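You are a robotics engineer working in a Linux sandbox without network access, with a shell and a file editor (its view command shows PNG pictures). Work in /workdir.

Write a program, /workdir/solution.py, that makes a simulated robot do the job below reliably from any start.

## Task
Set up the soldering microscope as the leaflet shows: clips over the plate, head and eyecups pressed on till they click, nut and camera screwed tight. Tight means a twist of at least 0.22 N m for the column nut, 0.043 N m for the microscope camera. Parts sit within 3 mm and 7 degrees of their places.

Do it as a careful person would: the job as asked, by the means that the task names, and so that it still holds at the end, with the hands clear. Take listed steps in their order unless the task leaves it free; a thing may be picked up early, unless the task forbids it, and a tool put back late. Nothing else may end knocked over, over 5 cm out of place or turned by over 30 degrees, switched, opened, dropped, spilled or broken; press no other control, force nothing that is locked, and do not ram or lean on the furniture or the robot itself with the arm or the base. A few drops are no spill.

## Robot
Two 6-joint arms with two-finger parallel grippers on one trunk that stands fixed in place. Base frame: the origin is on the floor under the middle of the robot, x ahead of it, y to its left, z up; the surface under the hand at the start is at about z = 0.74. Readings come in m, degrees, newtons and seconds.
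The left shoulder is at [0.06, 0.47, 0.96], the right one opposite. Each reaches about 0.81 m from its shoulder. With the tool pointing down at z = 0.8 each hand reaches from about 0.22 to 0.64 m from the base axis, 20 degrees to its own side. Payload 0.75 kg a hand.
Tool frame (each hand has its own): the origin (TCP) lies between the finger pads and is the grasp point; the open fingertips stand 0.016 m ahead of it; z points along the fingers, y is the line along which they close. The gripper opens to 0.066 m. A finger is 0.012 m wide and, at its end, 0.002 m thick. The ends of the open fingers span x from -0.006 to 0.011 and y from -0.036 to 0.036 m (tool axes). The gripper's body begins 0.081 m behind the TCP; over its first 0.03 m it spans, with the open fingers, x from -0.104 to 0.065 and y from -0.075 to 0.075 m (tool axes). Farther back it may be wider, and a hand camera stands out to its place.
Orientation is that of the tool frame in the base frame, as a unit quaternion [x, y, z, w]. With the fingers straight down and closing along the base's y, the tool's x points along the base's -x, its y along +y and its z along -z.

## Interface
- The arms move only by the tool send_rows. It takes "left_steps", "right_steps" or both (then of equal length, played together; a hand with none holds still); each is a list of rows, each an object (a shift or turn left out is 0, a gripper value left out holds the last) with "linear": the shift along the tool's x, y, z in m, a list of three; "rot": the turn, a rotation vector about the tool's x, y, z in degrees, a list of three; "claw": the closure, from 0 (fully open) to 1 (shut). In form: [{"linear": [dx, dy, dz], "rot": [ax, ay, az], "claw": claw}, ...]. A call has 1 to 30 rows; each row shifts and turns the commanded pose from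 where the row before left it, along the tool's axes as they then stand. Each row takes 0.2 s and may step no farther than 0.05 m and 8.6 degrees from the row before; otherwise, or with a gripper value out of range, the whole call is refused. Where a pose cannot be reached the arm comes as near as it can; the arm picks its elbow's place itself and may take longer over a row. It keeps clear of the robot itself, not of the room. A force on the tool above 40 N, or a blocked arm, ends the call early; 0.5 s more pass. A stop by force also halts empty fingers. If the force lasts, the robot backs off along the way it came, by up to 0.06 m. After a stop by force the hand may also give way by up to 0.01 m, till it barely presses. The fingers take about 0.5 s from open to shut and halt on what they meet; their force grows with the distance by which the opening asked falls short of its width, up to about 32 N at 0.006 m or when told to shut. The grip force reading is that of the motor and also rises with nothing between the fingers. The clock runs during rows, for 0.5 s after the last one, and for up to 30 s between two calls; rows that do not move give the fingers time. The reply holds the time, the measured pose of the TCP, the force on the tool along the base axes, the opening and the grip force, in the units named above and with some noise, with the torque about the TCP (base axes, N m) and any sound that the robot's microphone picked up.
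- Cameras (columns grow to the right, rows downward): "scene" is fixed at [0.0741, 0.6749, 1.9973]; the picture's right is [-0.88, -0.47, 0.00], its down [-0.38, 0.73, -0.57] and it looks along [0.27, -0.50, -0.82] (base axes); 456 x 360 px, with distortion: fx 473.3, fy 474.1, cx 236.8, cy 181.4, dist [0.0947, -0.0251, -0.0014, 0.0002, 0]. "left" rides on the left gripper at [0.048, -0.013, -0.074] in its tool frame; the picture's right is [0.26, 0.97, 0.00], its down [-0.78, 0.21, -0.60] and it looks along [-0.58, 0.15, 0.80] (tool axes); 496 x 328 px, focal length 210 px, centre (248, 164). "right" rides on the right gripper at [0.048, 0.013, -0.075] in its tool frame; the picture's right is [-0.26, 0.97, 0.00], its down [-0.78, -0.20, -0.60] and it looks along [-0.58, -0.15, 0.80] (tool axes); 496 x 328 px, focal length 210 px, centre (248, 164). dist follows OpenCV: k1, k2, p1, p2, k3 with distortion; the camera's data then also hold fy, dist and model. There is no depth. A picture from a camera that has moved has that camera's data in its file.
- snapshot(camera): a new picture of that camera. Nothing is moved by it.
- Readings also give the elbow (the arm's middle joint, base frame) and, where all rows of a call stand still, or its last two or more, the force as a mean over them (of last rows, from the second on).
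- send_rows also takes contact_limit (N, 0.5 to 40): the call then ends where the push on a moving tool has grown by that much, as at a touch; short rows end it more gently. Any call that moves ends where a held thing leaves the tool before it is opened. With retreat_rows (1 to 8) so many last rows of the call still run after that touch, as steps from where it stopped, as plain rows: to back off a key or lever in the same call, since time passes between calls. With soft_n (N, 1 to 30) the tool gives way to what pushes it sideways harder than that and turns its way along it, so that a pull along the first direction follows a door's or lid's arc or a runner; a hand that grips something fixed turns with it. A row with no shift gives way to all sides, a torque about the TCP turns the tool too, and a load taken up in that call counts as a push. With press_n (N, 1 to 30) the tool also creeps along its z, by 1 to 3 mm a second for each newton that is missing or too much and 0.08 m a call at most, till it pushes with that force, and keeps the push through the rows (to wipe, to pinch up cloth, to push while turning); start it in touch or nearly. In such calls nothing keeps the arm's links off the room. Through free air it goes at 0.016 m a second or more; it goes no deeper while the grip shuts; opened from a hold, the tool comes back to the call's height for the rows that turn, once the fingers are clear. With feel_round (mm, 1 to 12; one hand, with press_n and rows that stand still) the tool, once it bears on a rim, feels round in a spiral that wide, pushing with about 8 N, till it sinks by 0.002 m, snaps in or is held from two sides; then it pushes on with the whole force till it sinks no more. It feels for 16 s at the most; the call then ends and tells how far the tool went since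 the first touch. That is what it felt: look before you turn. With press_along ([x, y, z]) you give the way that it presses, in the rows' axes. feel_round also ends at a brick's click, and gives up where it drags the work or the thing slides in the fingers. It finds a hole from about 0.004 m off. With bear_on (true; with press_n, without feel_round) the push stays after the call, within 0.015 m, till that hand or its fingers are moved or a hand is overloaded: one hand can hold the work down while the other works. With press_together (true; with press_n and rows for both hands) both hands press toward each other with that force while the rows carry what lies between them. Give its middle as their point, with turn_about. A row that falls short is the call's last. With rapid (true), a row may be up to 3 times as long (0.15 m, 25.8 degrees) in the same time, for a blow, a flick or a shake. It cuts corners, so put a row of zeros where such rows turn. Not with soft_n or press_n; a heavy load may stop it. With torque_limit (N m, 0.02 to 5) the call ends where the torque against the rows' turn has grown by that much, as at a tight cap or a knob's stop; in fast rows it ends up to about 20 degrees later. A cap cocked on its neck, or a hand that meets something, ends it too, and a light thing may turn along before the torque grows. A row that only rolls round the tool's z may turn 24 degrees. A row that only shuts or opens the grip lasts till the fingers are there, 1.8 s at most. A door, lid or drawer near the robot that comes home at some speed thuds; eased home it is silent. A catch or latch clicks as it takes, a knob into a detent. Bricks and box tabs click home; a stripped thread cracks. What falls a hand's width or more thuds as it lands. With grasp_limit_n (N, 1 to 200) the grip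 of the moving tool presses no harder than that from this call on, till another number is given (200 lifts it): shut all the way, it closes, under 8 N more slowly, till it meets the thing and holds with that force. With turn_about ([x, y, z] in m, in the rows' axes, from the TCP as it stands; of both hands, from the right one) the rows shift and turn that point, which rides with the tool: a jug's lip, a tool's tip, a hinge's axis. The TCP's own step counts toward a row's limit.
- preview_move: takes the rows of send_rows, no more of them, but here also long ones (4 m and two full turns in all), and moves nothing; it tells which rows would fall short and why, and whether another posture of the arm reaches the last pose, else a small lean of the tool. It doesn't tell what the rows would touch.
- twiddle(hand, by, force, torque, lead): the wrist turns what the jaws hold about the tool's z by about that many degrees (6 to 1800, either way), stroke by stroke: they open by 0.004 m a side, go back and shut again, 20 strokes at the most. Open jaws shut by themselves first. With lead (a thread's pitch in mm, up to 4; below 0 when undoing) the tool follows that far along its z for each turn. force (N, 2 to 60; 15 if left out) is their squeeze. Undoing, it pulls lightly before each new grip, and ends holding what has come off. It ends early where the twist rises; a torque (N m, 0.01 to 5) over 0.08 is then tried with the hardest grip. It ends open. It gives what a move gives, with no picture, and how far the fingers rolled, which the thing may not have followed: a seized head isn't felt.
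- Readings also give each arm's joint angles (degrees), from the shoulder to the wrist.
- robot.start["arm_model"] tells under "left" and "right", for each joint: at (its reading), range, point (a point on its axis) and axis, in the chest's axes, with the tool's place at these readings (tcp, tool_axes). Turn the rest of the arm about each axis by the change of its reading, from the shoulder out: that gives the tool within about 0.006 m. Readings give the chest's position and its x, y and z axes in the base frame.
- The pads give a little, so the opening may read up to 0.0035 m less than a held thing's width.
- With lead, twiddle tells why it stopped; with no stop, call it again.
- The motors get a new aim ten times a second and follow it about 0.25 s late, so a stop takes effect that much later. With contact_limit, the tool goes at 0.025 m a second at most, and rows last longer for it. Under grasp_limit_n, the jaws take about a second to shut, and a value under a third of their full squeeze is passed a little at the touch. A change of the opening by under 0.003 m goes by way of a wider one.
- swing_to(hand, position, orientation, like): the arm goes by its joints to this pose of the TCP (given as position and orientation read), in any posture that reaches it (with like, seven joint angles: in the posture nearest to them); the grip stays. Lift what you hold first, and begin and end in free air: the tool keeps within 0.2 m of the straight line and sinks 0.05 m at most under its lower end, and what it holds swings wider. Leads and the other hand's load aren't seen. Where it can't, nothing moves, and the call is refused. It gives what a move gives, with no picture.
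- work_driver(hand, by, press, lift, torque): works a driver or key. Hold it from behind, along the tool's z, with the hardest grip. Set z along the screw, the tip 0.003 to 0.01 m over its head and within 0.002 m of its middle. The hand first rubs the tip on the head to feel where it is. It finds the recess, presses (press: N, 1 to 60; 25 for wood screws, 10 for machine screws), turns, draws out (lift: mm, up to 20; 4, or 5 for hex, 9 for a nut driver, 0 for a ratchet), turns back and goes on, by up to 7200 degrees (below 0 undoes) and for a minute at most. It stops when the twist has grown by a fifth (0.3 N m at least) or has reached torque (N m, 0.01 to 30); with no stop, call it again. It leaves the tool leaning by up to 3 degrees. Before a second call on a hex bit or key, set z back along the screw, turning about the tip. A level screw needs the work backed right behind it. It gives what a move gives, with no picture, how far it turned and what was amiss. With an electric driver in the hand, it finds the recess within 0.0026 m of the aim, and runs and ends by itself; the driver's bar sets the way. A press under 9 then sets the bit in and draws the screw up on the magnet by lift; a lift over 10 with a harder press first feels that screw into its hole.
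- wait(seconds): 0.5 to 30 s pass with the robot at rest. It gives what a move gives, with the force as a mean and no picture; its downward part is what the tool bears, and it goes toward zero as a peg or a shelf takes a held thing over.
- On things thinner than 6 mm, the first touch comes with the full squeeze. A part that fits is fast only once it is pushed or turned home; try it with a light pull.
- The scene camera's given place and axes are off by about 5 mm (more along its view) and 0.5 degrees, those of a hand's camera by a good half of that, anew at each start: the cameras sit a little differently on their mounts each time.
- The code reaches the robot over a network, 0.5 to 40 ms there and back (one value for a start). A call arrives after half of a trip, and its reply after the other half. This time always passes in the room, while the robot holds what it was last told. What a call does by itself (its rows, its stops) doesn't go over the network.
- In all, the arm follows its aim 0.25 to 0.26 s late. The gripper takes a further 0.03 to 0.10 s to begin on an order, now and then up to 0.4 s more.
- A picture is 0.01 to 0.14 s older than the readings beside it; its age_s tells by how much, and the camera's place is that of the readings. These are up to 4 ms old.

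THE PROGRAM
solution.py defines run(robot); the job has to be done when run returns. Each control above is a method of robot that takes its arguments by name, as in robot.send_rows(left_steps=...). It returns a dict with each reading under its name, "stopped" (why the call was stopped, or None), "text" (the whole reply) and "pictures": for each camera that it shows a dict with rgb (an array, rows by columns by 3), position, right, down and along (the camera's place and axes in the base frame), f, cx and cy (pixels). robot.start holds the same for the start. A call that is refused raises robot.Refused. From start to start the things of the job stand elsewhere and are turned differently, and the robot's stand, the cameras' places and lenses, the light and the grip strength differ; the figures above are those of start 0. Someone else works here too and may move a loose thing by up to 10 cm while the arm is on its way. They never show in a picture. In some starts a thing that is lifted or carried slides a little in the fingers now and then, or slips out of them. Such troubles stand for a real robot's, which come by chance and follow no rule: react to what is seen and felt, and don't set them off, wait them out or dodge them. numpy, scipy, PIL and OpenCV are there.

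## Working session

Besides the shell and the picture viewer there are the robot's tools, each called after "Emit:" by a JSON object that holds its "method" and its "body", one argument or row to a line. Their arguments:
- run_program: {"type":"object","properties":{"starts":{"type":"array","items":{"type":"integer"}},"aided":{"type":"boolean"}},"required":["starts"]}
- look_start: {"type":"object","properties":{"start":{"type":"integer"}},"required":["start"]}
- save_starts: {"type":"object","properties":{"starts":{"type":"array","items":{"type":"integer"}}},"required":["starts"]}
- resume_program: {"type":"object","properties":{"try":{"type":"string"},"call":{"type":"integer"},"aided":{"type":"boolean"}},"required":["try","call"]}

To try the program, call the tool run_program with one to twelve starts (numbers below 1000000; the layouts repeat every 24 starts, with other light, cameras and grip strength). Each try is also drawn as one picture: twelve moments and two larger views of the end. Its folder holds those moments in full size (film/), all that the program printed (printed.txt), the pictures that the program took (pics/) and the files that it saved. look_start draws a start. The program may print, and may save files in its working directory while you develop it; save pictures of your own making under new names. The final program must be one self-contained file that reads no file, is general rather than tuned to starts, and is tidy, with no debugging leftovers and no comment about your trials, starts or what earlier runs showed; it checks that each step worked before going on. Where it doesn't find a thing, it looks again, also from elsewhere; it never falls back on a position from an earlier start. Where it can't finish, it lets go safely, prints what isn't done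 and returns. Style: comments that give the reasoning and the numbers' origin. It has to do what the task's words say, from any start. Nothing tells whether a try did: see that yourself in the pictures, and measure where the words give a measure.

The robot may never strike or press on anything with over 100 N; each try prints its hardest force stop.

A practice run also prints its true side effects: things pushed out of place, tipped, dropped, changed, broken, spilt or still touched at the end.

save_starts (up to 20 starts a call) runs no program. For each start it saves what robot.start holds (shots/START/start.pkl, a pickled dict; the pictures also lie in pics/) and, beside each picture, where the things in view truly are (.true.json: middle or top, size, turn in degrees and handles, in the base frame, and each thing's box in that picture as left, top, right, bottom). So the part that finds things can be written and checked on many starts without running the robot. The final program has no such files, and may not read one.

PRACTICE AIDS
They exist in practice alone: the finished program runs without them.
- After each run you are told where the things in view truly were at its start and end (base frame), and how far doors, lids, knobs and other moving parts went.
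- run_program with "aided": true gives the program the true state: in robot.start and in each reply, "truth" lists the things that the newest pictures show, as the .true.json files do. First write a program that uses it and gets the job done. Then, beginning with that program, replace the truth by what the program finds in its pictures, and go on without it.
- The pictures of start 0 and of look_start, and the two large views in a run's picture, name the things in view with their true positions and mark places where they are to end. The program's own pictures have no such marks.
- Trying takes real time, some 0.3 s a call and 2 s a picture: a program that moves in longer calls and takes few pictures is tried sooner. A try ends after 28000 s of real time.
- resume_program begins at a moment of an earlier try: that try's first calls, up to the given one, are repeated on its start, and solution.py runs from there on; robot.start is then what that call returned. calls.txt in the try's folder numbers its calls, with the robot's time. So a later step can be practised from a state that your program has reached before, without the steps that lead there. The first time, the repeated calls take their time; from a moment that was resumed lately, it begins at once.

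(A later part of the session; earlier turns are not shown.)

```bash
cd /workdir; cat src/e_vision.py src/f_scene.py src/da_kit.py
```

```text
# ---------------------------------------------------------------- fitting shapes to pictures

class View:
    """A picture without distortion and the camera's pose. `near` holds what rides with the
    camera (fingers, a held part), at poses in the camera's axes."""

    def __init__(self, picture):
        self.f = float(picture["f"])
        self.centre = np.array([picture["cx"], picture["cy"]], float) - 0.5   # pixel middles at whole numbers
        rgb = np.ascontiguousarray(picture["rgb"])
        if picture.get("dist") is not None:
            K = np.array([[self.f, 0, self.centre[0]], [0, self.f, self.centre[1]], [0, 0, 1]])
            lens = K.copy()
            lens[1, 1] = picture.get("fy", self.f)
            rgb = cv2.undistort(rgb, lens, np.array(picture["dist"], float), None, K)
        self.rgb = rgb
        self.size = np.array(rgb.shape[1::-1])
        axes = np.array([picture["right"], picture["down"], picture["along"]], float).T
        self.T = pose(Rotation.from_matrix(axes).as_matrix(), picture["position"])
        self.near, self.prior, self.info = [], self.T.copy(), None

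    def smooth(self, sigma):
        return cv2.GaussianBlur(self.rgb.astype(np.float32), (0, 0), sigma)

    def pixels(self, local):
        return local[..., :2] / np.maximum(local[..., 2:], 1e-4) * self.f + self.centre

    def project(self, points):
        return self.pixels(apply(inv(self.T), points))

    def rays(self, uv):
        return np.concatenate([(uv - self.centre) / self.f, np.ones(uv.shape[:-1] + (1,))], -1)

    def inside(self, uv, border=2):
        return ((uv >= border) & (uv <= self.size - 1 - border)).all(-1)

    def placed(self, things):
        """Each thing in sight, with its pose in the camera's axes."""
        back = inv(self.T)
        listed = [(t, back @ t.T) for t in things if t not in self.near] + [(t, t.T) for t in self.near]
        cone = np.arctan(np.linalg.norm(self.size) / 2 / self.f)
        middles = np.array([apply(M, t.shape.middle) for t, M in listed]).reshape(-1, 3)
        off = np.hypot(middles[:, 0], middles[:, 1]) * np.cos(cone) - middles[:, 2] * np.sin(cone)
        return [pair for pair, o in zip(listed, off) if o < pair[0].shape.radius]


def lookup(image, uv):
    flat = uv.reshape(-1, 2).astype(np.float32)
    width = 1024                                # remap takes no more than 32767 rows or columns
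    grid = np.resize(flat, (len(flat) // width + 1, width, 2)) if len(flat) else np.zeros((1, 1, 2), np.float32)
    out = cv2.remap(image, grid, None, cv2.INTER_LINEAR, borderMode=cv2.BORDER_REPLICATE)
    return out.reshape((-1,) + image.shape[2:])[:len(flat)].reshape(uv.shape[:-1] + image.shape[2:])


def shade(colours, upward):
    """The room's light comes from above: sides show about 0.7 of a top's brightness."""
    lit = np.array(colours, float)
    lit[..., :3] *= (0.68 + np.where(upward > 0, 0.32, 0.2) * upward)[..., None]
    return lit


def cast(view, placed, uv):
    """What each pixel should show: depth, shaded colour and the index into `placed` (-1: nothing known)."""
    depth, colour, which = np.full(len(uv), np.inf), np.zeros((len(uv), 4)), np.full(len(uv), -1)
    if not len(uv) or not placed:
        return depth, colour, which
    low, high = uv.min(0), uv.max(0)
    gathered = []
    for k, (thing, M) in enumerate(placed):
        shape = thing.shape
        middle = apply(M, shape.middle)
        if middle[2] > 1.5 * shape.radius:
            span = 2 * view.f * shape.radius / (middle[2] - shape.radius)
            if (view.pixels(middle) + span < low).any() or (view.pixels(middle) - span > high).any():
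                continue
        normals, vertices = shape.normals @ M[:3, :3].T, apply(M, shape.vertices)
        front = (normals * vertices[shape.quads[:, 0]]).sum(1) < 0
        gathered.append((vertices[shape.quads[front]], normals[front], shape.colours[front], np.full(front.sum(), k)))
    if not gathered:
        return depth, colour, which
    corners, normals, colours, owner = (np.concatenate(part) for part in zip(*gathered))
    # Faces and pixels meet in cells of 4 px, so that each face is tried on few pixels only.
    flat = view.pixels(corners)
    first = np.floor((np.maximum(flat.min(1), low) - low) / 4).astype(int)
    last = np.floor((np.minimum(flat.max(1), high) - low) / 4).astype(int)
    cell = ((uv - low) // 4).astype(int)
    columns, rows = cell.max(0) + 1
    key = cell[:, 1] * columns + cell[:, 0]
    order = np.argsort(key)
    starts = np.searchsorted(key[order], np.arange(columns * rows + 1))
    usable = (last >= first).all(1) & (corners[..., 2].max(1) > 0.005)
    face, row = spread(np.where(usable, last[:, 1] - first[:, 1] + 1, 0))
    begin = starts[(first[face, 1] + row) * columns + first[face, 0]]
    run, step = spread(starts[(first[face, 1] + row) * columns + last[face, 0] + 1] - begin)
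    face, pixel = face[run], order[begin[run] + step]
    rays, sides = view.rays(uv), np.cross(corners, np.roll(corners, -1, 1))
    for side in range(4):
        within = np.einsum("ij,ij->i", sides[face, side], rays[pixel]) <= 1e-14
        face, pixel = face[within], pixel[within]
    far = (normals * corners[:, 0]).sum(1)[face] / (np.einsum("ij,ij->i", normals[face], rays[pixel]) - 1e-15)
    order = np.argsort(-far)
    order = order[far[order] > 0]
    face, pixel = face[order], pixel[order]
    depth[pixel], which[pixel] = far[order], owner[face]
    colour[pixel] = shade(colours[face], normals[face] @ view.T[2, :3])
    return depth, colour, which


class Outline:
    """Points on the visible edges of some things, with the step in colour expected across each."""

    def __init__(self, view, things, wanted, spacing=2.5, most=450):
        placed = view.placed(things)
        parts = [(np.zeros((0, 3)), np.zeros((0, 3)), np.zeros(0, int), np.zeros(0, int), np.zeros((0, 3)))]
        for k, (thing, M) in enumerate(placed):
            if thing in wanted:
                points, tangents, source = self.along_edges(view, thing.shape, M, spacing, most)
                parts.append((points, tangents, np.full(len(points), k), np.full(len(points), wanted.index(thing)), source))
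        points, tangents, own, owner, source = (np.concatenate(part) for part in zip(*parts))
        uv = view.pixels(points)
        way = unit(view.pixels(points + 1e-4 * tangents) - uv)
        normal = np.c_[way[:, 1], -way[:, 0]]
        depth, colour, which = cast(view, placed, np.vstack([uv, uv + 1.2 * normal, uv - 1.2 * normal]))
        depth, colour, which = depth.reshape(3, -1), colour.reshape(3, -1, 4), which.reshape(3, -1)
        unknown = (which[1:] < 0).any(0)
        step = (colour[1, :, :3] - colour[2, :, :3]) / (colour[1:, :, :3].mean((0, 2)) + 25)[:, None]
        size = np.linalg.norm(step, axis=1) / np.sqrt(3)
        shiny = colour[1:, :, 3].any(0)
        # Something nearer right beside an edge would be taken for it.
        crowded = ((depth[1:] < points[:, 2] - 12 * MM) & (which[1:] != own)).any(0)
        keep = ((depth[0] > points[:, 2] - 1.5 * MM) & view.inside(uv, 3) & ~crowded & (which[1:] == own).any(0)
                & ((size > 0.08) | unknown | (shiny & (which[1] != which[2]))))
        self.sure = (~unknown & (size > np.where(shiny, 0.5, 0.25)))[keep]
        self.size = np.where(unknown, 0.3, size)[keep]
        self.points, self.tangents, self.uv, self.normal = points[keep], tangents[keep], uv[keep], normal[keep]
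        self.step, self.owner, self.source = unit(step[keep]), owner[keep], source[keep]

    @staticmethod
    def along_edges(view, shape, M, spacing, most):
        vertices = apply(M, shape.vertices)
        front = ((shape.normals @ M[:3, :3].T) * vertices[shape.quads[:, 0]]).sum(1) < 0
        a, b = front[shape.edges[:, 2]], front[shape.edges[:, 3]]
        shown = (a != b) | (shape.sharp & a)
        edges, spans = shape.edges[shown], shape.spans[shown]
        start, way = vertices[edges[:, 0]], vertices[edges[:, 1]] - vertices[edges[:, 0]]
        ends = start[:, None] + way[:, None] * spans[..., None]
        uv = view.pixels(ends)
        length = np.linalg.norm(uv[:, 1] - uv[:, 0], axis=1) * ((ends[..., 2] > 0.015).all(1) & view.inside(uv).any(1))
        total = np.r_[0, np.cumsum(length)]
        marks = np.arange(spacing / 2, total[-1], max(spacing, total[-1] / (3 * most)))
        piece = np.searchsorted(total, marks) - 1
        u = spans[piece, 0] + (marks - total[piece]) / length[piece] * (spans[piece, 1] - spans[piece, 0])
        return start[piece] + way[piece] * u[:, None], unit(way[piece]), np.c_[edges[piece, :2], u]

    def response(self, change, level):
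        """How much a change of colour per pixel (..., points, 3) looks like the expected edge."""
        change = change / (level[..., None] + 25) / np.sqrt(3)
        return np.where(self.sure, (change * self.step).sum(-1), np.linalg.norm(change, axis=-1))

    def search(self, view, reach):
        """The three best edges across each point: their offsets in px and how credible each is."""
        s = np.arange(-reach - 1, reach + 1.1, 0.5)
        line = self.uv + s[:, None, None] * self.normal
        side = np.c_[-self.normal[:, 1], self.normal[:, 0]]
        image = view.smooth(0.6)
        profile = sum(lookup(image, line + k * side) for k in (-1, 0, 1)) / 3
        r = self.response(profile[2:] - profile[:-2], profile[np.abs(s) < 2.1].mean((0, 2)))
        before, here, after = r[:-2], r[1:-1], r[2:]
        # A sharp step spreads over about two pixels; weak ones must still stand out of the grain.
        full = np.clip(0.3 * self.size, 0.07, 0.25)
        credit = np.clip((here - 0.018) / full, 0, 1.5) * (here >= before) * (here > after)
        credit *= view.inside(line[2:-2], 1)
        offsets = s[2:-2, None] + 0.25 * (after - before) / np.maximum(2 * here - before - after, 1e-6)
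        best = np.argsort(-credit, axis=0)[:3]
        credit = np.take_along_axis(credit, best, 0)
        return np.where(credit > 0, np.take_along_axis(offsets, best, 0), 0).T, credit.T

    def slopes(self, view):
        """Pixels across the edge for each metre that a point moves, in the camera's axes."""
        x, y, z = self.points.T
        across = self.normal * view.f / z[:, None]
        return np.c_[across, -(across[:, 0] * x + across[:, 1] * y) / z]


def information(T, shift_mm, turn_deg, lever=np.zeros(3)):
    """Inverse covariance of a pose that is known this well along and about the axes of T;
    the shift is that of the point at `lever` from its origin."""
    info, link = np.zeros((6, 6)), np.eye(6)
    for k, sigma in enumerate((np.ones(3) * shift_mm * MM, np.ones(3) * turn_deg * DEG)):
        info[3 * k:3 * k + 3, 3 * k:3 * k + 3] = T[:3, :3] @ np.diag(sigma ** -2.0) @ T[:3, :3].T
    link[:3, 3:] = np.cross(lever, np.eye(3))
    return link.T @ info @ link


EDGE_SIGMA = 1.2        # px; well above the scatter of 0.3, since neighbouring points err together


def fit(views, things, loose, marks=(), reaches=(6, 3, 2)):
    """Moves the things in `loose` (thing: information on its present pose; bases first) and each camera
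    that has `info` until the edges of `loose` and `marks` lie on the pictures' edges.
    Returns for each of those things the share of its edge points found and their number."""
    wanted = list(loose) + [t for t in marks if t not in loose]
    unknowns = list(loose) + [v for v in views if v.info is not None]
    priors = [(t.T.copy(), loose[t]) for t in loose] + [(v.prior, v.info) for v in unknowns[len(loose):]]
    count = 6 * len(unknowns)
    if not views:
        return {thing: (0.0, 0) for thing in wanted}
    for reach in reaches:
        blocks = []
        for view in views:
            outline = Outline(view, things, wanted)
            offsets, credit = outline.search(view, reach)
            slopes, J = outline.slopes(view), np.zeros((len(offsets), count))
            for k, thing in enumerate(wanted):
                own, riding = outline.owner == k, thing in view.near
                frame = np.eye(4) if riding else view.T
                g, X = slopes[own] @ frame[:3, :3].T, apply(frame, outline.points[own])
                mover = thing
                while mover not in loose and mover.base is not None:
                    mover = mover.base
                if mover in loose:
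                    j = 6 * unknowns.index(mover)
                    J[own, j:j + 6] = np.c_[g, np.cross(X - mover.T[:3, 3], g)]
                if view.info is not None and not riding:
                    j = 6 * unknowns.index(view)
                    J[own, j:j + 6] = -np.c_[g, np.cross(X - view.T[:3, 3], g)]
            blocks.append((J, offsets, credit, np.where(outline.sure, 1.0, 0.4), outline.owner))
        J, offsets, credit, trust, owner = (np.concatenate(part) for part in zip(*blocks))
        held, pull, step = np.zeros((count, count)), np.zeros(count), np.zeros(count)
        for k, (unknown, (T, info)) in enumerate(zip(unknowns, priors)):
            held[6 * k:6 * k + 6, 6 * k:6 * k + 6] = info
            pull[6 * k:6 * k + 6] = info @ difference(T, unknown.T)
        # Each point is shared among its candidate edges and "no edge"; the sharing narrows step by step.
        for sigma in np.geomspace(reach / 2, max(0.5, reach / 6), 7) if count else ():
            like = credit * np.exp(-0.5 * ((offsets - (J @ step)[:, None]) / sigma) ** 2)
            total = like.sum(1) + 1e-9
            weight = trust * total / (total + 0.25) / EDGE_SIGMA ** 2
            aim = (like * offsets).sum(1) / total
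            step = np.linalg.solve(J.T @ (J * weight[:, None]) + held, J.T @ (weight * aim) + pull)
        for unknown, T in [(unknown, twist(unknown.T, own)) for unknown, own in zip(unknowns, step.reshape(-1, 6))]:
            unknown.T = T
    found = (np.minimum(2 * credit, 1) * (np.abs(offsets - (J @ step)[:, None]) < 0.9)).max(1)
    if count:
        spread_of = np.linalg.inv(J.T @ (J * weight[:, None]) + held)
        for k, unknown in enumerate(unknowns):
            unknown.covariance = spread_of[6 * k:6 * k + 6, 6 * k:6 * k + 6]
    return {thing: ((trust * found)[owner == k].sum() / (trust[owner == k].sum() + 3), int((owner == k).sum()))
            for k, thing in enumerate(wanted)}


def edge_scores(view, outline, motions, blur=1.3):
    """How well an outline lies on edges after each of many rigid motions in the camera's axes."""
    image = view.smooth(blur)
    across, down = (cv2.Sobel(image, cv2.CV_32F, 1 - k, k, scale=1 / 8) for k in (0, 1))
    level, trust = image.mean(2), np.where(outline.sure, 1.0, 0.4)
    full = np.clip(0.3 * outline.size, 0.07, 0.25) / blur
    scores = []
    for M in np.array_split(motions, len(motions) * len(trust) // 150000 + 1):
        uv = view.pixels(outline.points @ M[:, :3, :3].transpose(0, 2, 1) + M[:, None, :3, 3])
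        change = lookup(across, uv) * outline.normal[:, :1] + lookup(down, uv) * outline.normal[:, 1:]
        r = np.clip(outline.response(change, lookup(level, uv)) / full, -0.5, 1) * view.inside(uv)
        scores.append(r @ trust / (trust.sum() + 3))
    return np.concatenate(scores)


def aim_camera(view, things, marks, degrees):
    """Turns a camera that may point wrong by this much so that the marks fall on the picture's edges."""
    for span, step, blur in ((degrees, 1.0, 2.5), (1.5, 0.5, 1.5)):
        outline = Outline(view, things, list(marks), spacing=6, most=70)
        line = np.arange(-span, span + 0.01, step)
        turns = np.array(list(itertools.product(line, line, np.arange(-span, span + 0.01, 2 * step)))) * DEG
        motions = np.tile(np.eye(4), (len(turns), 1, 1))
        motions[:, :3, :3] = Rotation.from_rotvec(turns).as_matrix()
        scores = edge_scores(view, outline, motions, blur)
        view.T = view.T @ inv(motions[scores.argmax()])
    return scores.max()



# ---------------------------------------------------------------- what stands where

TABLE_Z, BOARD_THICKNESS = 0.74, 8 * MM


class Trouble(Exception):
    """A step went wrong; the text says how."""


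class NoWay(Trouble):
    """An arm cannot get somewhere; nothing has moved."""


class Scene:
    """Everything known on the table, and how near the arms come to it."""

    def __init__(self, chest):
        self.trunk = Thing(TRUNK, pose(None, chest), "trunk")
        self.table, self.board, self.holders, self.stand = self.fixed = [
            Thing(shape, np.eye(4), name)
            for shape, name in ((TABLE, "table"), (BOARD, "board"), (HOLDERS, "holders"), (STAND, "stand"))]
        self.marks = self.fixed[1:]
        self.leaflet = Thing(LEAFLET, np.eye(4), "leaflet")
        self.parts, self.arms = [], []

    def set_board(self, T):
        for thing in self.fixed:
            thing.T = T.copy()

    @property
    def things(self):
        return self.fixed + [self.trunk, self.leaflet] + self.parts

    def use(self, arm):
        """One arm works at a time; the other waits beyond its reach."""
        for other in self.arms:
            if other is not arm:
                other.park()
        return arm

    def ground(self, points):
        """The height of the table, the board or the stand's foot under each point."""
        x, y, _ = np.abs(apply(inv(self.board.T), points)).T
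        return TABLE_Z + np.select([(x < 0.11) & (y < 0.08), (x < 0.145) & (y < 0.38)], [28 * MM, BOARD_THICKNESS], 0)

    def clearance(self, points, radii, skip=(), leeway=0.0, horizon=30 * MM):
        """For sets of balls (sets, balls, 3): each set's least distance from all things but those skipped.
        `leeway` is added to a ball's distance from the table and the board; none counts as more than `horizon`."""
        flat = points.reshape(-1, 3)
        radii, leeway = (np.broadcast_to(values, points.shape[:2]).ravel() for values in (radii, leeway))
        gap, lowest = np.full(len(flat), horizon), flat[:, 2] - radii - horizon
        if self.table not in skip:              # other furniture adjoins the table at the same height
            gap = np.minimum(gap, flat[:, 2] - radii - TABLE_Z + leeway)
        for thing in self.things[1:]:
            if thing in skip:
                continue
            low, high = thing.bounds()
            near = np.flatnonzero(lowest < high[2])
            reach = radii[near] + horizon
            for axis in (1, 0):
                within = (flat[near, axis] > low[axis] - reach) & (flat[near, axis] < high[axis] + reach)
                near, reach = near[within], reach[within]
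            if len(near):
                distance = thing.shape.distance(apply(inv(thing.T), flat[near])) - radii[near]
                # The robot keeps its hands 12 mm from its own trunk.
                gap[near] = np.minimum(gap[near], distance + leeway[near] * (thing is self.board) - 12 * MM * (thing is self.trunk))
        return gap.reshape(points.shape[:2]).min(1, initial=horizon)


# ---------------------------------------------------------------- the leaflet's steps

def about(height, axis, degrees):
    return at(z=height) @ turn(axis, degrees) @ at(z=-height)


ANY_SIDE, SQUARE = range(0, 360, 15), (0, 90, 180, 270)
PAD_MIDDLE, FINGERTIP = 3, 16.2                 # the pads' middle along the tool's x and their end along its z, mm
LEANS = np.r_[-165:-60:15, -60:61:10, 75:181:15, -45, 45]


class Part(Thing):
    """A loose part and how it is mounted. Lengths are given in mm.

    key:     the colour by which it is looked for
    mass:    in kg, from the arm's sag under it
    seat:    the thing that takes it, and its pose there
    entry:   how far above that pose it first meets its seat
    width:   what the fingers close on
    grips:   points (x, z) to pinch it at, each with the fingertips' reach past that point; the best first
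    sides:   the directions in which the fingers can lean
    spins:   turns about its axis that change nothing; `flip`: a turn over that changes nothing
    twins:   poses that a picture may confuse with the true one
    short:   how far above its place it stops until it is pressed or screwed home
    tight:   the twist in N m that it is to be screwed to; with none, one that stops short has to click
    """

    def __init__(self, name, shape, key, mass, seat, entry, width, grips, sides=(0,), spins=(0,), flip=None, twins=(),
                 short=0.0, tight=None):
        super().__init__(shape, np.eye(4), name)
        self.key, (self.parent, self.on_parent), self.entry, self.width = key, seat, entry * MM, width * MM
        self.mass, self.spins, self.flip, self.twins = mass, turns(EZ, spins), flip, np.array(twins)
        self.short, self.tight, self.round = short * MM, tight, len(spins) > 4
        self.skin, self.done = shape.surface(80)[0], False
        self.grasps = self.admitted([Grasp(rank, grip, side, lean)
                                     for rank, grip in enumerate(grips) for side in sides for lean in LEANS])

    @property
    def seat(self):
        return self.parent.T @ self.on_parent

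    @property
    def mounted(self):
        return self.base is not None

    def offset(self):
        """How far it is from its seat: aside and up in m, tilted and turned in degrees."""
        D = inv(self.seat) @ self.T
        if self.flip is not None and D[2, 2] < 0:
            D = D @ self.flip
        turned = 0 if self.round else wrap(heading(D[:, 0]), 360 / len(self.spins))
        return np.hypot(*D[:2, 3]), D[2, 3], angle_between(D[:3, 2], EZ), turned

    def settle(self, height=0.0):
        """A seat fixes place and tilt better than a picture does; only the turn about the axis is kept as seen."""
        turned = 0 if self.shape is ZOOM else heading((inv(self.seat) @ self.T)[:, 0])      # a key holds the zoom body
        self.T = self.seat @ shift(z=height) @ turn(EZ, turned)
        self.fasten(self.parent)

    def admitted(self, grasps):
        """Those grasps in which the fingers, shut or open, meet the part with their pads alone."""
        skin = self.shape.surface(500)[0]
        x, y, z = np.moveaxis(carry(np.linalg.inv([grasp.T for grasp in grasps]), skin) / MM, -1, 0)
        left, right, inner, outer = (np.interp(z, FINGER_SECTIONS[:, 0], column) for column in FINGER_SECTIONS.T[1:])
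        beyond = np.abs(y) - self.width / MM / 2
        swept = (z < FINGERTIP + 1) & (x > left - 0.5) & (x < right + 0.5) & (beyond > inner + 0.6) & (beyond < outer + 8)
        return [grasp for grasp, bad in zip(grasps, swept.any(1) | (z < -70).any(1)) if not bad]


class Grasp:
    """The tool's pose in a part's axes. The fingers close across the part's axis and lean from it."""

    def __init__(self, rank, grip, side, lean):
        x, z, reach = grip
        self.rank, self.lean, self.pinch = rank, lean, np.array([x, 0, z]) * MM
        self.T = at(x, 0, z) @ turn(EZ, side) @ turn(EY, 180 - lean) @ at(-PAD_MIDDLE, 0, reach - FINGERTIP)
        self.cost = 0.7 * rank + min(abs(lean) / 25, 2 + abs(lean) / 90)


def kit(stand):
    """The parts in the leaflet's order."""
    def column(height):
        return stand, at(65, 0, height)

    def clip(y):
        leaf = turn(EZ, heading((-25, -y)))     # from its hole toward the plate's middle
        return Part("stage clip", CLIP, STEEL, 0.01, (stand, at(-15, y, 10.4) @ leaf), 9.4, 13, [(0, 27, 2.5)], ANY_SIDE,
                    twins=[about(19.8, EX, 180)])

    def eyepiece(mouth):
        return Part("eyepiece", EYEPIECE, BLACK, 0.06, (head, mouth @ at(z=-21)), 21, 29.8, [(0, 33, 6), (0, 35, 4)],
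                    spins=ANY_SIDE, twins=[about(32, EX, 180)])

    def cup(under):
        return Part("eyecup", CUP, GREEN, 0.01, (under, at(z=42.9)), 7.1, 35.4, [(0, 9, 4), (0, 10.5, 3)],
                    spins=ANY_SIDE, twins=[about(7.8, EX, 180)], short=2.5)

    plate = Part("stage plate", PLATE, BLUE, 0.03, (stand, at(-40, 0, 19.8)), 2.4, 60, [(0, 7, 2.5), (0, 7.5, 1.5)],
                 spins=ANY_SIDE, flip=about(5, EX, 180))
    spacer = Part("long spacer", SPACER, BLACK, 0.05, column(33.8), 136.2, 34, [(0, 62, 8), (0, 50, 8), (0, 37, 8)],
                  spins=SQUARE, flip=about(37.5, EX, 180))
    arm = Part("focus arm", ARM, BLACK, 0.2, column(108.8), 61.2, 44.6, [(-10, 40, 8), (-5, 38, 8), (0, 30, 8)], (0, 180))
    collar = Part("red collar", COLLAR, RED, 0.01, column(158.8), 11.2, 34.2, [(0, 7, 3), (0, 8.5, 2)],
                  spins=SQUARE, flip=about(6.1, EX, 180))
    nut = Part("column nut", NUT, BLACK, 0.02, column(170.8), 13.7, 37.4, [(0, 10.5, 3.5), (0, 12, 2.5)],
               spins=ANY_SIDE, short=8, tight=0.22)
    light = Part("ring light", LIGHT, YELLOW, 0.04, (arm, at(-105, 0, -6.1)), 19.5, 58.8, [(0, 25, 2.5), (0, 26, 1.5)], spins=ANY_SIDE)
    zoom = Part("zoom body", ZOOM, BLACK, 0.2, (arm, at(-105, 0, -10.8)), 33.7, 57, [(0, 57, 6), (0, 66, 8)], ANY_SIDE)
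    head = Part("microscope head", HEAD, BLACK, 0.15, (zoom, at(z=81.6)), 8.4, 29.6, [(11, 50, 8), (11, 53, 5)], ANY_SIDE,
                short=5)
    eyepieces = [eyepiece(mouth) for mouth in EYE_TUBES]
    adapter = Part("camera adapter", ADAPTER, NAVY, 0.05, (head, at(11, 0, 37.4)), 21, 29.8, [(0, 38, 8), (0, 41, 4)],
                   spins=ANY_SIDE, twins=[about(35.7, EX, 180)])
    camera = Part("microscope camera", CAMERA, RED, 0.08, (adapter, at(z=51.4)), 4.9, 39.2, [(0, 27, 8)], spins=SQUARE,
                  twins=[about(25.3, *way) for way in ((EX, 90), (EX, -90), (EY, 90), (EY, -90), (EX, 180))], short=2.4, tight=0.043)
    return [plate, clip(50), clip(-50), spacer, arm, collar, nut, light, zoom, head,
            *eyepieces, *map(cup, eyepieces), adapter, camera]
```

```bash
cd /workdir; cat src/j_plan.py src/d_shapes.py; cat dbg.py x3.py lg.sh go.sh res.sh build.sh
```

```text
# ---------------------------------------------------------------- choosing arm and grasp

PLAY = 9 * MM                                   # the least by which the fingers open beyond a part


class Site:
    """A pose at which a part is taken up or put down, and what each grasp costs there.
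    The part comes and goes along `way`, over the length `run`."""

    def __init__(self, scene, part, T, way=EZ, run=25 * MM, variants=None):
        self.scene, self.part, self.T, self.way, self.run = scene, part, T, way, run
        self.variants = part.spins if variants is None else variants
        self.known = {}

    def costs(self, arm, wanted):
        """For the wanted grasps (a mask): the least cost of each, and the variant of the pose that has it."""
        grasps = self.part.grasps
        cost, choice = self.known.setdefault(arm, (np.full(len(grasps), np.nan), np.zeros(len(grasps), int)))
        new = np.flatnonzero(wanted & np.isnan(cost))
        if len(new):
            tools = self.T @ self.variants @ np.array([grasps[k].T for k in new])[:, None]
            table = self.rate(arm, tools.reshape(-1, 4, 4)).reshape(len(new), -1)
            cost[new], choice[new] = table.min(1), table.argmin(1)
        return np.where(wanted, cost, np.inf), choice

    def rate(self, arm, tools, margin=2.5 * MM):
        """Little room in the joints, little clearance, a hand that lies flat and a laden shoulder all cost."""
        along = [pose(None, self.way * self.run * u) @ tools for u in (0.35, 1)]
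        q = arm.angles(np.array([tools, tools @ at(z=-20), tools @ at(z=-45), *along]))
        room = arm.room(q).min(0)
        cost, alive = np.full(len(tools), np.inf), np.flatnonzero((room > 3) & (tools[:, 2, 2] < 0.1))
        gap = np.full(len(tools), np.inf)
        for k, allowance in enumerate(np.array([0, 3, 6, 0, 4]) * MM):
            gap[alive] = np.minimum(gap[alive], arm.gaps(q[k, alive], min(self.part.width + PLAY, arm.WIDEST), skip=[self.part],
                                                         tips=2 * MM) - allowance)
            alive = alive[gap[alive] > margin]
        q = q[0, alive]
        cost[alive] = (np.maximum(22 - room[alive], 0) ** 2 / 60 + np.maximum(9 - gap[alive] / MM, 0) ** 2 / 10
                       + 1.5 * (1 + tools[alive, 2, 2]) + 0.1 * q[:, 3] ** 2 + 0.05 * q[:, 5] ** 2
                       + 2 * np.maximum(0.4 - arm.spare(q, self.part), 0))
        return cost


def lying_at(scene, part):
    """Where a loose part is now, with all the ways in which that pose can be read."""
    variants = part.spins
    if part.round:                              # one of its spins has the fingers close exactly level
        variants = turn(EZ, heading(part.T[2, :2])) @ variants
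    if part.flip is not None:
        variants = np.concatenate([variants, variants @ part.flip])
    return Site(scene, part, part.T, variants=variants)


def seat_of(scene, part):
    return Site(scene, part, part.seat, part.seat[:3, 2], part.entry + 22 * MM)


class Move:
    """The cheapest way for one arm to carry a part from one site to another."""

    def __init__(self, source, target, arms, shunned=()):
        self.part, self.target, self.cost, self.final = source.part, target, np.inf, False
        part = source.part
        own = np.array([grasp.cost for grasp in part.grasps])
        for arm in arms:
            first, second = (target, source) if target.known and not source.known else (source, target)
            total = own + first.costs(arm, own < np.inf)[0]
            total += second.costs(arm, total < self.cost)[0]
            for other, grasp in shunned:        # what went wrong before is tried again only for want of better
                total += 2.5 * (other is arm) * np.array([np.allclose(g.T, grasp.T, atol=0.1) for g in part.grasps])
            k = total.argmin()
            if total[k] < self.cost:
                self.cost, self.arm, self.grasp = total[k], arm, part.grasps[k]
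                self.taken, self.given = (site.variants[site.known[arm][1][k]] for site in (source, target))


def free_spots(scene, part, reach):
    """Flat places on the board and the table with nothing within `reach`."""
    spots = apply(scene.board.T, grid(np.arange(*WORK_X, .012), np.arange(*WORK_Y, .012), [0]))
    rim = turns(EZ, range(0, 360, 45))[:, :3, 0] * (min(reach, 30 * MM) + 4 * MM)
    ground = np.array([scene.ground(spots + offset) for offset in rim])
    spots[:, 2] = ground[0]
    on_bench = apply(inv(scene.board.T), spots)[:, 0] > WORK_X[0] + reach + 15 * MM
    spots = spots[on_bench & (np.ptp(ground, axis=0) == 0) & (np.abs(apply(inv(scene.board.T), spots)[:, 1]) < 0.5)]
    column = spots[:, None] + np.outer([6, 30, 60], EZ) * MM
    gaps = scene.clearance(column, 0, [scene.table, scene.board, part], horizon=reach + 30 * MM) - reach
    return spots[gaps > 8 * MM], gaps[gaps > 8 * MM]


def rests(scene, part, rng):
    """Places where a part can be set down to be grasped anew, in the ways that it stands or lies still."""
    lies = [] if part.shape is CLIP else [np.eye(4)]
    if abs(part.T[2, 2]) < 0.6:
        lies.append(pose(align(part.T[:3, 2], part.T[:3, 2] * [1, 1, 0]) @ part.T[:3, :3]))
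    elif part.T[2, 2] < 0 and part.flip is None:
        lies.append(turn(EY, 90))
    sites = []
    for lie in lies:
        spots, gaps = free_spots(scene, part, np.linalg.norm(apply(lie, part.skin - part.shape.middle)[:, :2], axis=1).max())
        # Where both arms reach, and in each arm's easy reach; roomy places first.
        far = np.array([np.linalg.norm(spots - arm.chain.shoulder, axis=1) for arm in scene.arms])
        merits, chosen = [far.max(0)] * 4 + [np.abs(one - 0.53) + 0.1 * far.max(0) for one in far] * 2, []
        for merit in merits:
            merit = merit - 3 * gaps + sum(np.linalg.norm(spots - spots[k], axis=1) < 0.05 for k in chosen)
            chosen += [merit.argmin()] if len(spots) else []
        count = 1 if part.round and lie[2, 2] > 0.9 else 2 if len(part.spins) == 4 and lie[2, 2] > 0.9 else 5
        for k in chosen:
            for T in turns(EZ, rng.uniform(0, 360) + np.arange(count) * (45 if count == 2 else 72)) @ lie:
                T[:3, 3] = spots[k] - T[:3, :3] @ part.shape.middle
                T[2, 3] += spots[k, 2] - apply(T, part.shape.vertices)[:, 2].min()
                sites.append(Site(scene, part, T))
    return sites


def making_room(scene, part, rng):
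    """If neighbours hem a part in: the move that takes the worst of them away."""
    everything = scene.parts

    def ease(without):
        scene.parts = [other for other in everything if other not in without]
        here = lying_at(scene, part)
        cost = Move(here, here, scene.arms).cost
        scene.parts = everything
        return cost

    def gap(other):
        return other.shape.distance(apply(inv(other.T) @ part.T, part.skin)).min()

    near = sorted((other for other in everything if other is not part and not other.mounted and gap(other) < 0.07), key=gap)
    if near and ease([]) > ease(near) + 12:
        for other in sorted(near, key=lambda other: ease([other])):
            here = lying_at(scene, other)
            moves = [Move(here, rest, scene.arms) for rest in rests(scene, other, rng)
                     if np.linalg.norm(rest.T[:3, 3] - part.middle) > 0.13]
            if moves and min(move.cost for move in moves) < 25:
                return min(moves, key=lambda move: move.cost)
    return None


def next_move(scene, part, rng, shunned):
    """Straight to the seat if that is easy; else to the rest from which the whole way is cheapest."""
    here, seat = lying_at(scene, part), seat_of(scene, part)
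    best = Move(here, seat, scene.arms, shunned)
    least, best.final = best.cost, True
    if least < 9:
        return best
    room = making_room(scene, part, rng)
    if room is not None:
        return room
    # A clip swivels in its hole, so it may go in askew and be set right from above.
    askew = [Site(scene, part, T, EZ, part.entry + 22 * MM) for T in part.seat @ turns(EZ, [-90, -60, -30, 30, 60, 90])
             if part.shape is CLIP]
    for rest in askew + rests(scene, part, rng):
        there = Move(here, rest, scene.arms, shunned)
        if there.cost + 4 < least:
            # A rest with no way on still counts if it stands the part up or brings it nearer.
            gain = 5 * (rest.T[2, 2] - part.T[2, 2]) + 10 * np.linalg.norm(part.T[:2, 3] - seat.T[:2, 3]) \
                - 10 * np.linalg.norm(rest.T[:2, 3] - seat.T[:2, 3])
            onward = [Move(rest, seat, scene.arms).cost, 60 - 5 * gain]
            if min(onward) > 20 and there.cost + 12 < least:
                onward += [Move(rest, hole, scene.arms).cost + 6 for hole in askew]
            if there.cost + 4 + min(onward) < least:
                best, least = there, there.cost + 4 + min(onward)
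    if least == np.inf:
        raise Trouble(f"no hand can take the {part.name} where it lies")
    return best


# The kit, in mm, as measured in close pictures. Each part stands as it will when mounted, x away
# from the robot, its origin on its axis at its lowest point; the stand and the board share theirs.
TABLE = Shape(block(400, 600, -40, -8, TABLE_BLUE, at(205)))
BOARD = Shape(prism([(0, 0, 0, -8, BROWN), (145, 380, 0, -8, BROWN), (145, 380, 0, 0, GREY), (0, 0, 0, 0, GREY)]))
HOLDERS = Shape(*[tube(12, 15.5, 0, 11.2, BLACK, at(-105, y)) for y in (-150, -215, -280)],
                tube(18.1, 21.4, 0, 13.2, BLACK, at(90, -160)),
                *[tube(2.8, 6.4, 0, 11.5, BLACK, at(-70, y)) for y in (255, 305)])
STAND = Shape(block(110, 80, 0, 12.7, WHITE, corner=12, bevel=2), block(104.1, 74.1, 10, 19.8, WHITE),
              tube(30.4, 34, 18, 22.2, BLACK, at(-40)),
              *[rod(2.7, 18, 19.85, HOLE, at(-15, y), sides=16) for y in (50, -50)],
              block(20.8, 20.8, 18, 33.8, WHITE, at(65), corner=3, bevel=0.8),
              block(10.9, 10.9, 30, 170, STEEL, at(65), corner=1, bevel=1.5),
              rod(3.8, 165, 184.5, STEEL, at(65), sides=20))
LEAFLET = Shape(block(1, 210, 0, 297, WHITE, turn(EY, 30)))
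PLATE = Shape(lathe([(0, 0, BLUE), (28.8, 0, BLUE), (30, 1.2, BLUE), (30, 9.4, BLUE), (29.4, 10, BLUE), (0, 10, BLUE)]))
CLIP = Shape(lathe([(0, 0, STEEL), (1.5, 0, STEEL), (2.4, 1.2, STEEL), (2.4, 22, STEEL), (0, 22, STEEL)], sides=20),
             rod(6.5, 18.8, 32, STEEL, bevel=1, sides=24), block(21, 3.4, 19.4, 20.2, STEEL, at(21)))
SPACER = Shape(sleeve(11.5, 17, 75, BLACK, 3, 0.5, 1.5))
ARM = Shape(sleeve(11.3, 22.3, 50, WHITE, 3, 0.8, 1.2), block(17.1, 18.9, 0, 43.3, WHITE, at(-38.3), 3, 1.5),
            *[rod(16.4, 19.4, 34.7, BLACK, at(-38, 0, 23.7) @ turn(EX, a), bevel=1) for a in (90, -90)],
            block(12, 16, 0, 13.35, WHITE, at(-66)), tube(24.2, 33.1, 0, 13.4, WHITE, at(-105), 1.5),
            *[block(4.2, 2.5, 10, 29.3, WHITE, at(-67.6, y)) for y in (7.3, -7.3)])
COLLAR = Shape(sleeve(11.6, 17.1, 12.2, RED, 3.6, 0.8, 1.5))
NUT = Shape(lathe([(4.1, 0, BLACK), (16.7, 0, BLACK), (16.7, 3, BLACK), (18.6, 3, BLACK), (18.6, 16.7, BLACK),
                   (4.1, 16.7, BLACK), (4.1, 0, BLACK)]))
LIGHT = Shape(tube(17.9, 23.6, 0, 20, BLACK), tube(17.9, 29.4, 20, 28.8, YELLOW, lead=1.5))
BARREL = (rod(17, 0, 35, BLACK), rod(28.2, 34.2, 80.4, WHITE, bevel=1), rod(28.5, 51.6, 69.6, BLACK),
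          lathe([(0, 78, STEEL), (17.4, 78, STEEL), (17.4, 88.6, STEEL), (16.4, 89.6, STEEL), (12.9, 89.6, GLASS), (0, 89.6, GLASS)]))
ZOOM, KEYLESS = Shape(*BARREL, block(8, 3.7, 34.5, 43.2, BLACK, at(32.6))), Shape(*BARREL)
EYE_TUBES = [at(-31.8, y, 65.1) @ turn(EY, -30) for y in (31, -31)]          # their mouths
HEAD = Shape(tube(17.8, 26.6, 0, 12, BLACK), block(25.9, 47, 11, 36.4, WHITE, corner=8.3, bevel=1.5),
             tube(12, 14.8, 33, 58.4, STEEL, at(11), 1.4),
             *[solid for T in EYE_TUBES
               for solid in (tube(12, 14.8, -20.8, 0, BLACK, T, 1.2), rod(14.8, -42, -20.8, WHITE, T))])
SHANK = lathe([(0, 0, STEEL), (10.6, 0, STEEL), (11.6, 1, STEEL), (11.6, 22, STEEL), (0, 22, STEEL)])
EYEPIECE = Shape(SHANK, rod(14.9, 21, 42.9, BLACK, bevel=0.7), rod(12.2, 40, 50, BLACK, bevel=1))
CUP = Shape(lathe([(12.6, 0, GREEN), (15.8, 0, GREEN), (17.8, 15, GREEN), (14.1, 15.7, GREEN), (12.6, 15.7, GREEN),
                   (12.6, 0, GREEN)]))
ADAPTER = Shape(SHANK, rod(14.9, 21, 50.4, NAVY, bevel=0.7),
                lathe([(0, 48, STEEL), (12.1, 48, STEEL), (12.1, 55.6, STEEL), (11.4, 56.3, STEEL), (7.9, 56.3, GLASS),
                       (0, 56.3, GLASS)]))
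CAMERA = Shape(tube(12.7, 15.9, 0, 9.7, STEEL), block(19.6, 19.6, 8.8, 41.8, RED, corner=2.9, bevel=0.8))

# The robot's own cross beam with the arms' feet and the camera's mast, in the chest's axes.
TRUNK = Shape(block(120, 610, -190, -125, BLACK, at(50)), rod(30, -125, 1000, BLACK, at(-30), sides=8),
              *[rod(75, -125, 40, BLACK, at(60, y), sides=8) for y in (470, -470)])

# A finger's sections in tool axes, mm: z, least and greatest x, inner and outer y beyond half the opening.
FINGER_SECTIONS = np.array([(-76, -24, 24, 6, 27), (-50, -25, 31, 5.5, 27), (-36, -19.5, 21, 4.6, 23),
                            (16.2, -1.6, 8.5, 0, 1.6)])


def finger_corners(sections, opening, grown=0.0):
    """Both fingers' corners in mm: (finger, section, corner, 3)."""
    z, x0, x1, y0, y1 = (sections + np.array([0, -1, 1, -1, 1]) * grown).T
    one = np.stack([np.c_[x, y + opening / MM / 2, z] for x, y in ((x1, y1), (x0, y1), (x0, y0), (x1, y0))], 1)
    return np.array([one, one[:, ::-1] * [1, -1, 1]])


def finger_shape(opening):
    """What the fingers hide from the hand's camera, with a small allowance."""
    solids = []
    for rings in finger_corners(FINGER_SECTIONS, opening, 0.7):
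        caps = rings[[0, -1]].mean(1, keepdims=True).repeat(4, 1) + [0, 0, 0.7]
        solids.append(Solid(np.concatenate([caps[:1], rings, caps[1:]]), [FINGER] * (len(rings) + 1)))
    return Shape(*solids)


@functools.lru_cache(maxsize=200)
def hand_balls(opening):
    """The gripper as balls (x, y, z, radius) in tool axes, in m."""
    heights = [16.2, 13, 9, 4, -2, -9, -17, -26, -36, -44, -52, -64]
    sections = np.array([[np.interp(z, FINGER_SECTIONS[:, 0], column) for column in FINGER_SECTIONS.T] for z in heights])
    corners = finger_corners(sections, opening)
    fingers = np.concatenate([corners, (corners[:, :, [0, 2]] + corners[:, :, [1, 3]]) / 2], 2).reshape(-1, 3)
    bracket = apply(turn(EY, 25), grid((-14, 0, 14), (-17, 0, 17), (-6, 6))) + [-89, 0, -111]
    groups = [(fingers, 0), (grid((-17, 0, 17), np.linspace(-66, 66, 9), [-86]), 12),
              (grid([55], (-13, 13), [-80]), 13), (bracket, 10), (grid((-55, -35), [0], [-115]), 20),
              (grid([-8], [0], (-125, -150, -175, -200)), 34)]
    return np.vstack([np.c_[points, np.full(len(points), radius)] for points, radius in groups]) * MM

# ================= practice harness =================
import pickle,sys,os,traceback
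np.set_printoptions(precision=1,suppress=True,linewidth=200)
CAP=4500
class Tap:
    def __init__(s,robot,n=0): s.r=robot; s.n=n; s.start=robot.start; s.Refused=robot.Refused; s.truth={}
    def __getattr__(s,k):
        f=getattr(s.r,k)
        def g(**a):
            if time.time()-DBG['t0']>CAP: raise RuntimeError('time cap')
            s.n+=1; o=f(**a); s.last=o
            if o.get('truth'): s.truth=o['truth']
            extra={k:v for k,v in o.items() if not k.startswith(('left_','right_','chest')) and k not in('t','text','pictures','truth','stopped','taken') and 'allow' not in k}
            extra={k:v for k,v in extra.items() if not k.startswith('stop')}
            if extra or o.get('stopped'): log('REPLY',k,o.get('stopped'),extra)
            return o
        return g
DBG=dict(t0=time.time(),ims=[],log=None)
def log(*a):
    r=DBG['robot']; print(f'[{r.n}]',*a,file=DBG['log'],flush=True)
def say(*a):
    log(*a); print(f"[{DBG['robot'].n}]",*a)
def state(job):
    sc=job.scene; K=job.kit
    return dict(n=job.robot.n,start=DBG['start'],board=sc.board.T,stand=sc.stand.T,leaflet=None if sc.leaflet is None else sc.leaflet.T,
      parts=[dict(T=p.T,mounted=p.mounted,done=p.done,inscene=p in sc.parts) for p in K],
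      arms=[dict(values=a.cal.values,spread=a.cal.spread,samples=[(v.q,v.T,v.covariance) for v in a.cal.samples],slack=(a.slack.state,a.slack.spread),command=a.command,
        held=None if a.held is None else K.index(a.held),hold=a.hold,pinch=a.pinch,local=a.local,strength=a.strength) for a in sc.arms])
def checkpoint(job,name):
    pickle.dump(state(job),open(f'ck_{job.robot.n}.pkl','wb')); log('CHECKPOINT',name,f"real {time.time()-DBG['t0']:.0f}s cpu {time.process_time():.0f}s")
def restore(robot,S):
    now=robot.start; robot.start=S['start']; job=Job(robot); sc=job.scene; sc.set_board(S['board']); sc.leaflet=None if S['leaflet'] is None else Thing(LEAFLET,S['leaflet'],'leaflet')
    sc.stand.T=S.get('stand',S['board'])
    for p,e in zip(job.kit,S['parts']):
        p.T=e['T']
        p.done=e.get('done',e['mounted'] and not(p.tight and p.offset()[1]>2*MM))
        if e['mounted']: p.settle(p.offset()[1] if p.tight and p.offset()[1]>2*MM else 0)
        if e['inscene']: sc.parts.append(p)
    class V: pass
    for a,e in zip(sc.arms,S['arms']):
        a.cal.set(e['values']); a.cal.spread=e['spread']
        for q,T,c in e['samples']: v=V(); v.q,v.T,v.covariance=q,T,c; a.cal.samples.append(v)
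        a.slack.state,a.slack.spread=e['slack']; a.command,a.hold,a.pinch,a.local=[e[k] for k in('command','hold','pinch','local')]
        a.held=None if e['held'] is None else job.kit[e['held']]
        if now is not None: a.read(now)
    return job
def start_no(): return int(os.path.basename(os.getcwd()).split('start')[1].split('_')[0])
def vs_truth(p):
    job=DBG['job']; T=[x for x in (job.robot.truth or []) if x['name']==p.name]
    if not T: return ''
    c=apply(inv(job.scene.board.T),p.middle)+stand_of(start_no())+[0,.001,0]; e=min(T,key=lambda x:np.linalg.norm(x['centre']-c))
    return f"truth-me {(e['centre']-c)/MM} tilt {e['tilt']}/{angle_between(p.T[:3,2],EZ):.0f}"
def flush_images():
    if DBG['ims']: cv2.imwrite(f"im_{DBG['robot'].n}.jpg",cv2.resize(tile(DBG['ims'],3),None,fx=.7,fy=.7,interpolation=cv2.INTER_AREA)); DBG['ims']=[]
_observe=observe
def observe(arm,loose,earlier=(),slid=1.0,reaches=(5,3,2)):
    b={t:t.T.copy() for t in loose}; h=None if arm.held is None else arm.hold.copy()
    v,f=_observe(arm,loose,earlier,slid,reaches); q=arm.cal.tool(arm.q)
    s=f'look local {mmdeg(difference(arm.local@q,q))} stand {mmdeg(difference(arm.scene.stand.T,arm.scene.board.T))[[0,1,5]]} {f[arm.scene.stand][0]:.2f}'
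    for t in loose: s+=f' | {t.name} {f[t][0]:.2f}/{f[t][1]} d{mmdeg(difference(t.T,b[t]))} {vs_truth(t)}'
    if h is not None: P=pose(None,arm.pinch); s+=f' | held {f[arm.held][0]:.2f}/{f[arm.held][1]} d{mmdeg(difference(arm.hold@P,h@P))} {vs_truth(arm.held)}'
    log(s); sc=arm.scene; K=DBG['job'].kit
    pickle.dump(dict(n=DBG['robot'].n,rgb=v.rgb,f=v.f,centre=v.centre,T=v.T,info=v.info,prior=v.prior,mount=arm.cal.mount,opening=arm.opening,board=sc.board.T,stand=sc.stand.T,parts=[(p.T,p in sc.parts,p.mounted) for p in K],
        held=None if arm.held is None else K.index(arm.held),hold=arm.hold,loose=[K.index(t) for t in loose if t in K],truth=DBG['robot'].truth),open('obs.pkl','ab'))
    im=draw(v,[t for t in sc.things if t is not arm.held],list(loose)+v.near[1:]+sc.marks,2)[:520,130:860].copy(); cv2.putText(im,str(DBG['robot'].n),(5,25),0,.8,(0,255,255),2); DBG['ims'].append(im)
    if len(DBG['ims'])>=9: flush_images()
    return v,f
_line=Arm.line
def line(self,T,step=15*MM,free=True):
    a=self.tool(); _line(self,T,step,free); log(f'  line {np.linalg.norm(T[:3,3]-a[:3,3])/MM:.0f} miss',mmdeg(difference(self.tool(),T)),'F',np.array(self.reply[self.side+'_wrist_force']))
Arm.line=line
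_learn=Slack.learn
def learn(self,w,load,way,lag):
    arm=[a for a in DBG['job'].scene.arms if a.slack is self][0]
    if arm.held is not None:
        r=(lag-self.lag(w,load,way)+self.state[:,2])*np.abs(way); g=load/arm.held.mass/STIFFNESS*np.abs(way); W=g/self.SCATTER**2
        if W@g>0: log(f'   mass {arm.held.name} {arm.held.mass+W@r/(W@g):.2f} +- {(W@g)**-.5:.2f}')
    _learn(self,w,load,way,lag)
Slack.learn=learn
_grip=Arm.grip
def grip(self,opening,**k):
    a=self.tool(); _grip(self,opening,**k); log(f'  grip {opening/MM:.1f} -> {self.opening/MM:.1f}',self.reply[self.side+'_finger_force'],mmdeg(difference(self.tool(),a)))
Arm.grip=grip
def _wrapP(name):
    f=getattr(Placing,name)
    def g(self,*a,**k):
        h=self.height; r=f(self,*a,**k)
        log(f' {name}{tuple(round(x,4) for x in a)} h {h/MM:.1f} -> {self.height/MM:.1f} off',mmdeg(difference(self.part.T,self.goal))[[0,1,3,4,5]],'F',np.array(self.arm.reply[self.arm.side+'_wrist_force'])); return r
    setattr(Placing,name,g)
for _n in('touch','enter','lower','stir','click'): _wrapP(_n)
_settle=Part.settle
def settle(self,height=0.):
    o=self.offset()
    if not self.mounted and 'job' in DBG: log('settle',self.name,np.array([o[0]/MM,o[1]/MM,o[2],o[3]]))
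    _settle(self,height)
Part.settle=settle
_next=next_move
def next_move(scene,part,rng,shunned):
    t=time.time(); m=_next(scene,part,rng,shunned); log('PLAN',m.part.name,m.arm.side,f'cost {m.cost:.1f} lean {m.grasp.lean} final {m.final} {time.time()-t:.0f}s'); return m
_drive=Screwing.drive
def drive(self,d,push):
    r=_drive(self,d,push); DBG.setdefault('dr',[]).append(f"{d}:{100*r:.0f}({self.arm.opening/MM:.1f})"); return r
Screwing.drive=drive
def _wrapS(name):
    f=getattr(Screwing,name)
    def g(self):
        a=self.angle; DBG['dr']=[]
        try: f(self)
        finally:
            T=[x['yaw'] for x in DBG['robot'].truth or [] if x['name'] in(self.part.name,self.part.parent.name)]
            log(f'STROKE {self.arm.side} lean {self.grasp.lean} {a:.0f}->{self.angle:.0f} h {self.part.offset()[1]/MM:.1f} proofs {self.proofs}',*DBG['dr'],T)
    setattr(Screwing,name,g)
_wrapS('wrench'); _wrapS('clutch')
_print=print
def print(*a,**k):
    if 'file' not in k and DBG['log'] and not str(a[0]).startswith('['): log('PRINT',*a); a=(f"[{DBG['robot'].n}]",)+a
    _print(*a,**k)
def begin(robot,resume=None):
    DBG['log']=open('log.txt','w'); S=None if resume is None else pickle.load(open(resume,'rb'))
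    DBG['robot']=r=Tap(robot,S['n'] if S else 0); DBG['start']=S['start'] if S else robot.start
    DBG['job']=job=restore(r,S) if S else Job(r); return job
def report(job):
    for p in job.kit:
        if p.mounted: log('  ',p.name,'off seat',mmdeg(difference(p.T,p.seat))[:3],f'tilt {angle_between(p.T[:3,2],p.seat[:3,2]):.1f}')
def run(robot):
    job=begin(robot,RESUME)
    try:
        if not RESUME:
            job.survey(); say('survey',[round(float(getattr(p,'score',0)),2) for p in job.kit],len(job.scene.parts)); checkpoint(job,'survey')
        for k in STEPS:
            p=job.kit[k]
            try: job.complete(p)
            except Trouble as e:
                say('GIVEN UP',p.name,e)
                if k not in(1,2,12,13): break
                job.leave()
            flush_images(); checkpoint(job,p.name)
        job.leave()
    except Exception: say(traceback.format_exc()[-400:])
    flush_images(); report(job); say('END',[p.name for p in job.kit if not p.done],f"real {time.time()-DBG['t0']:.0f}s cpu {time.process_time():.0f}s")
#!/bin/bash
# lg.sh RUN FROM [TO]
awk -v a=$2 -v b=${3:-99999} '{n=substr($1,2)+0} /^\[/{p=(n>=a&&n<=b)} p' runs/$1/log.txt | grep -v "off seat" | sed -e 's/look local \[[^]]*\]/look/' -e 's/  */ /g' -e 's/\[ /[/g' -e 's/ \]/]/g' | grep -v "${X:- line\|mass}" | cut -c1-${W:-200}
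#!/bin/bash
# go.sh driver.py 'RESUME expr' 'STEPS expr'
./build.sh dbg_common.py dbg.py $1 && printf "\nRESUME=$2\nSTEPS=$3\n" >> solution.py
#!/bin/bash
# res.sh driver try call steps
./go.sh $1 "'/workdir/runs/$2/ck_$3.pkl'" "$4"
#!/bin/bash
# build.sh [extra files]: solution = src + extras
cat src/*.py > solution.py
for f in "$@"; do echo >> solution.py; cat $f >> solution.py; done
python -m py_compile solution.py && wc -l solution.py
```

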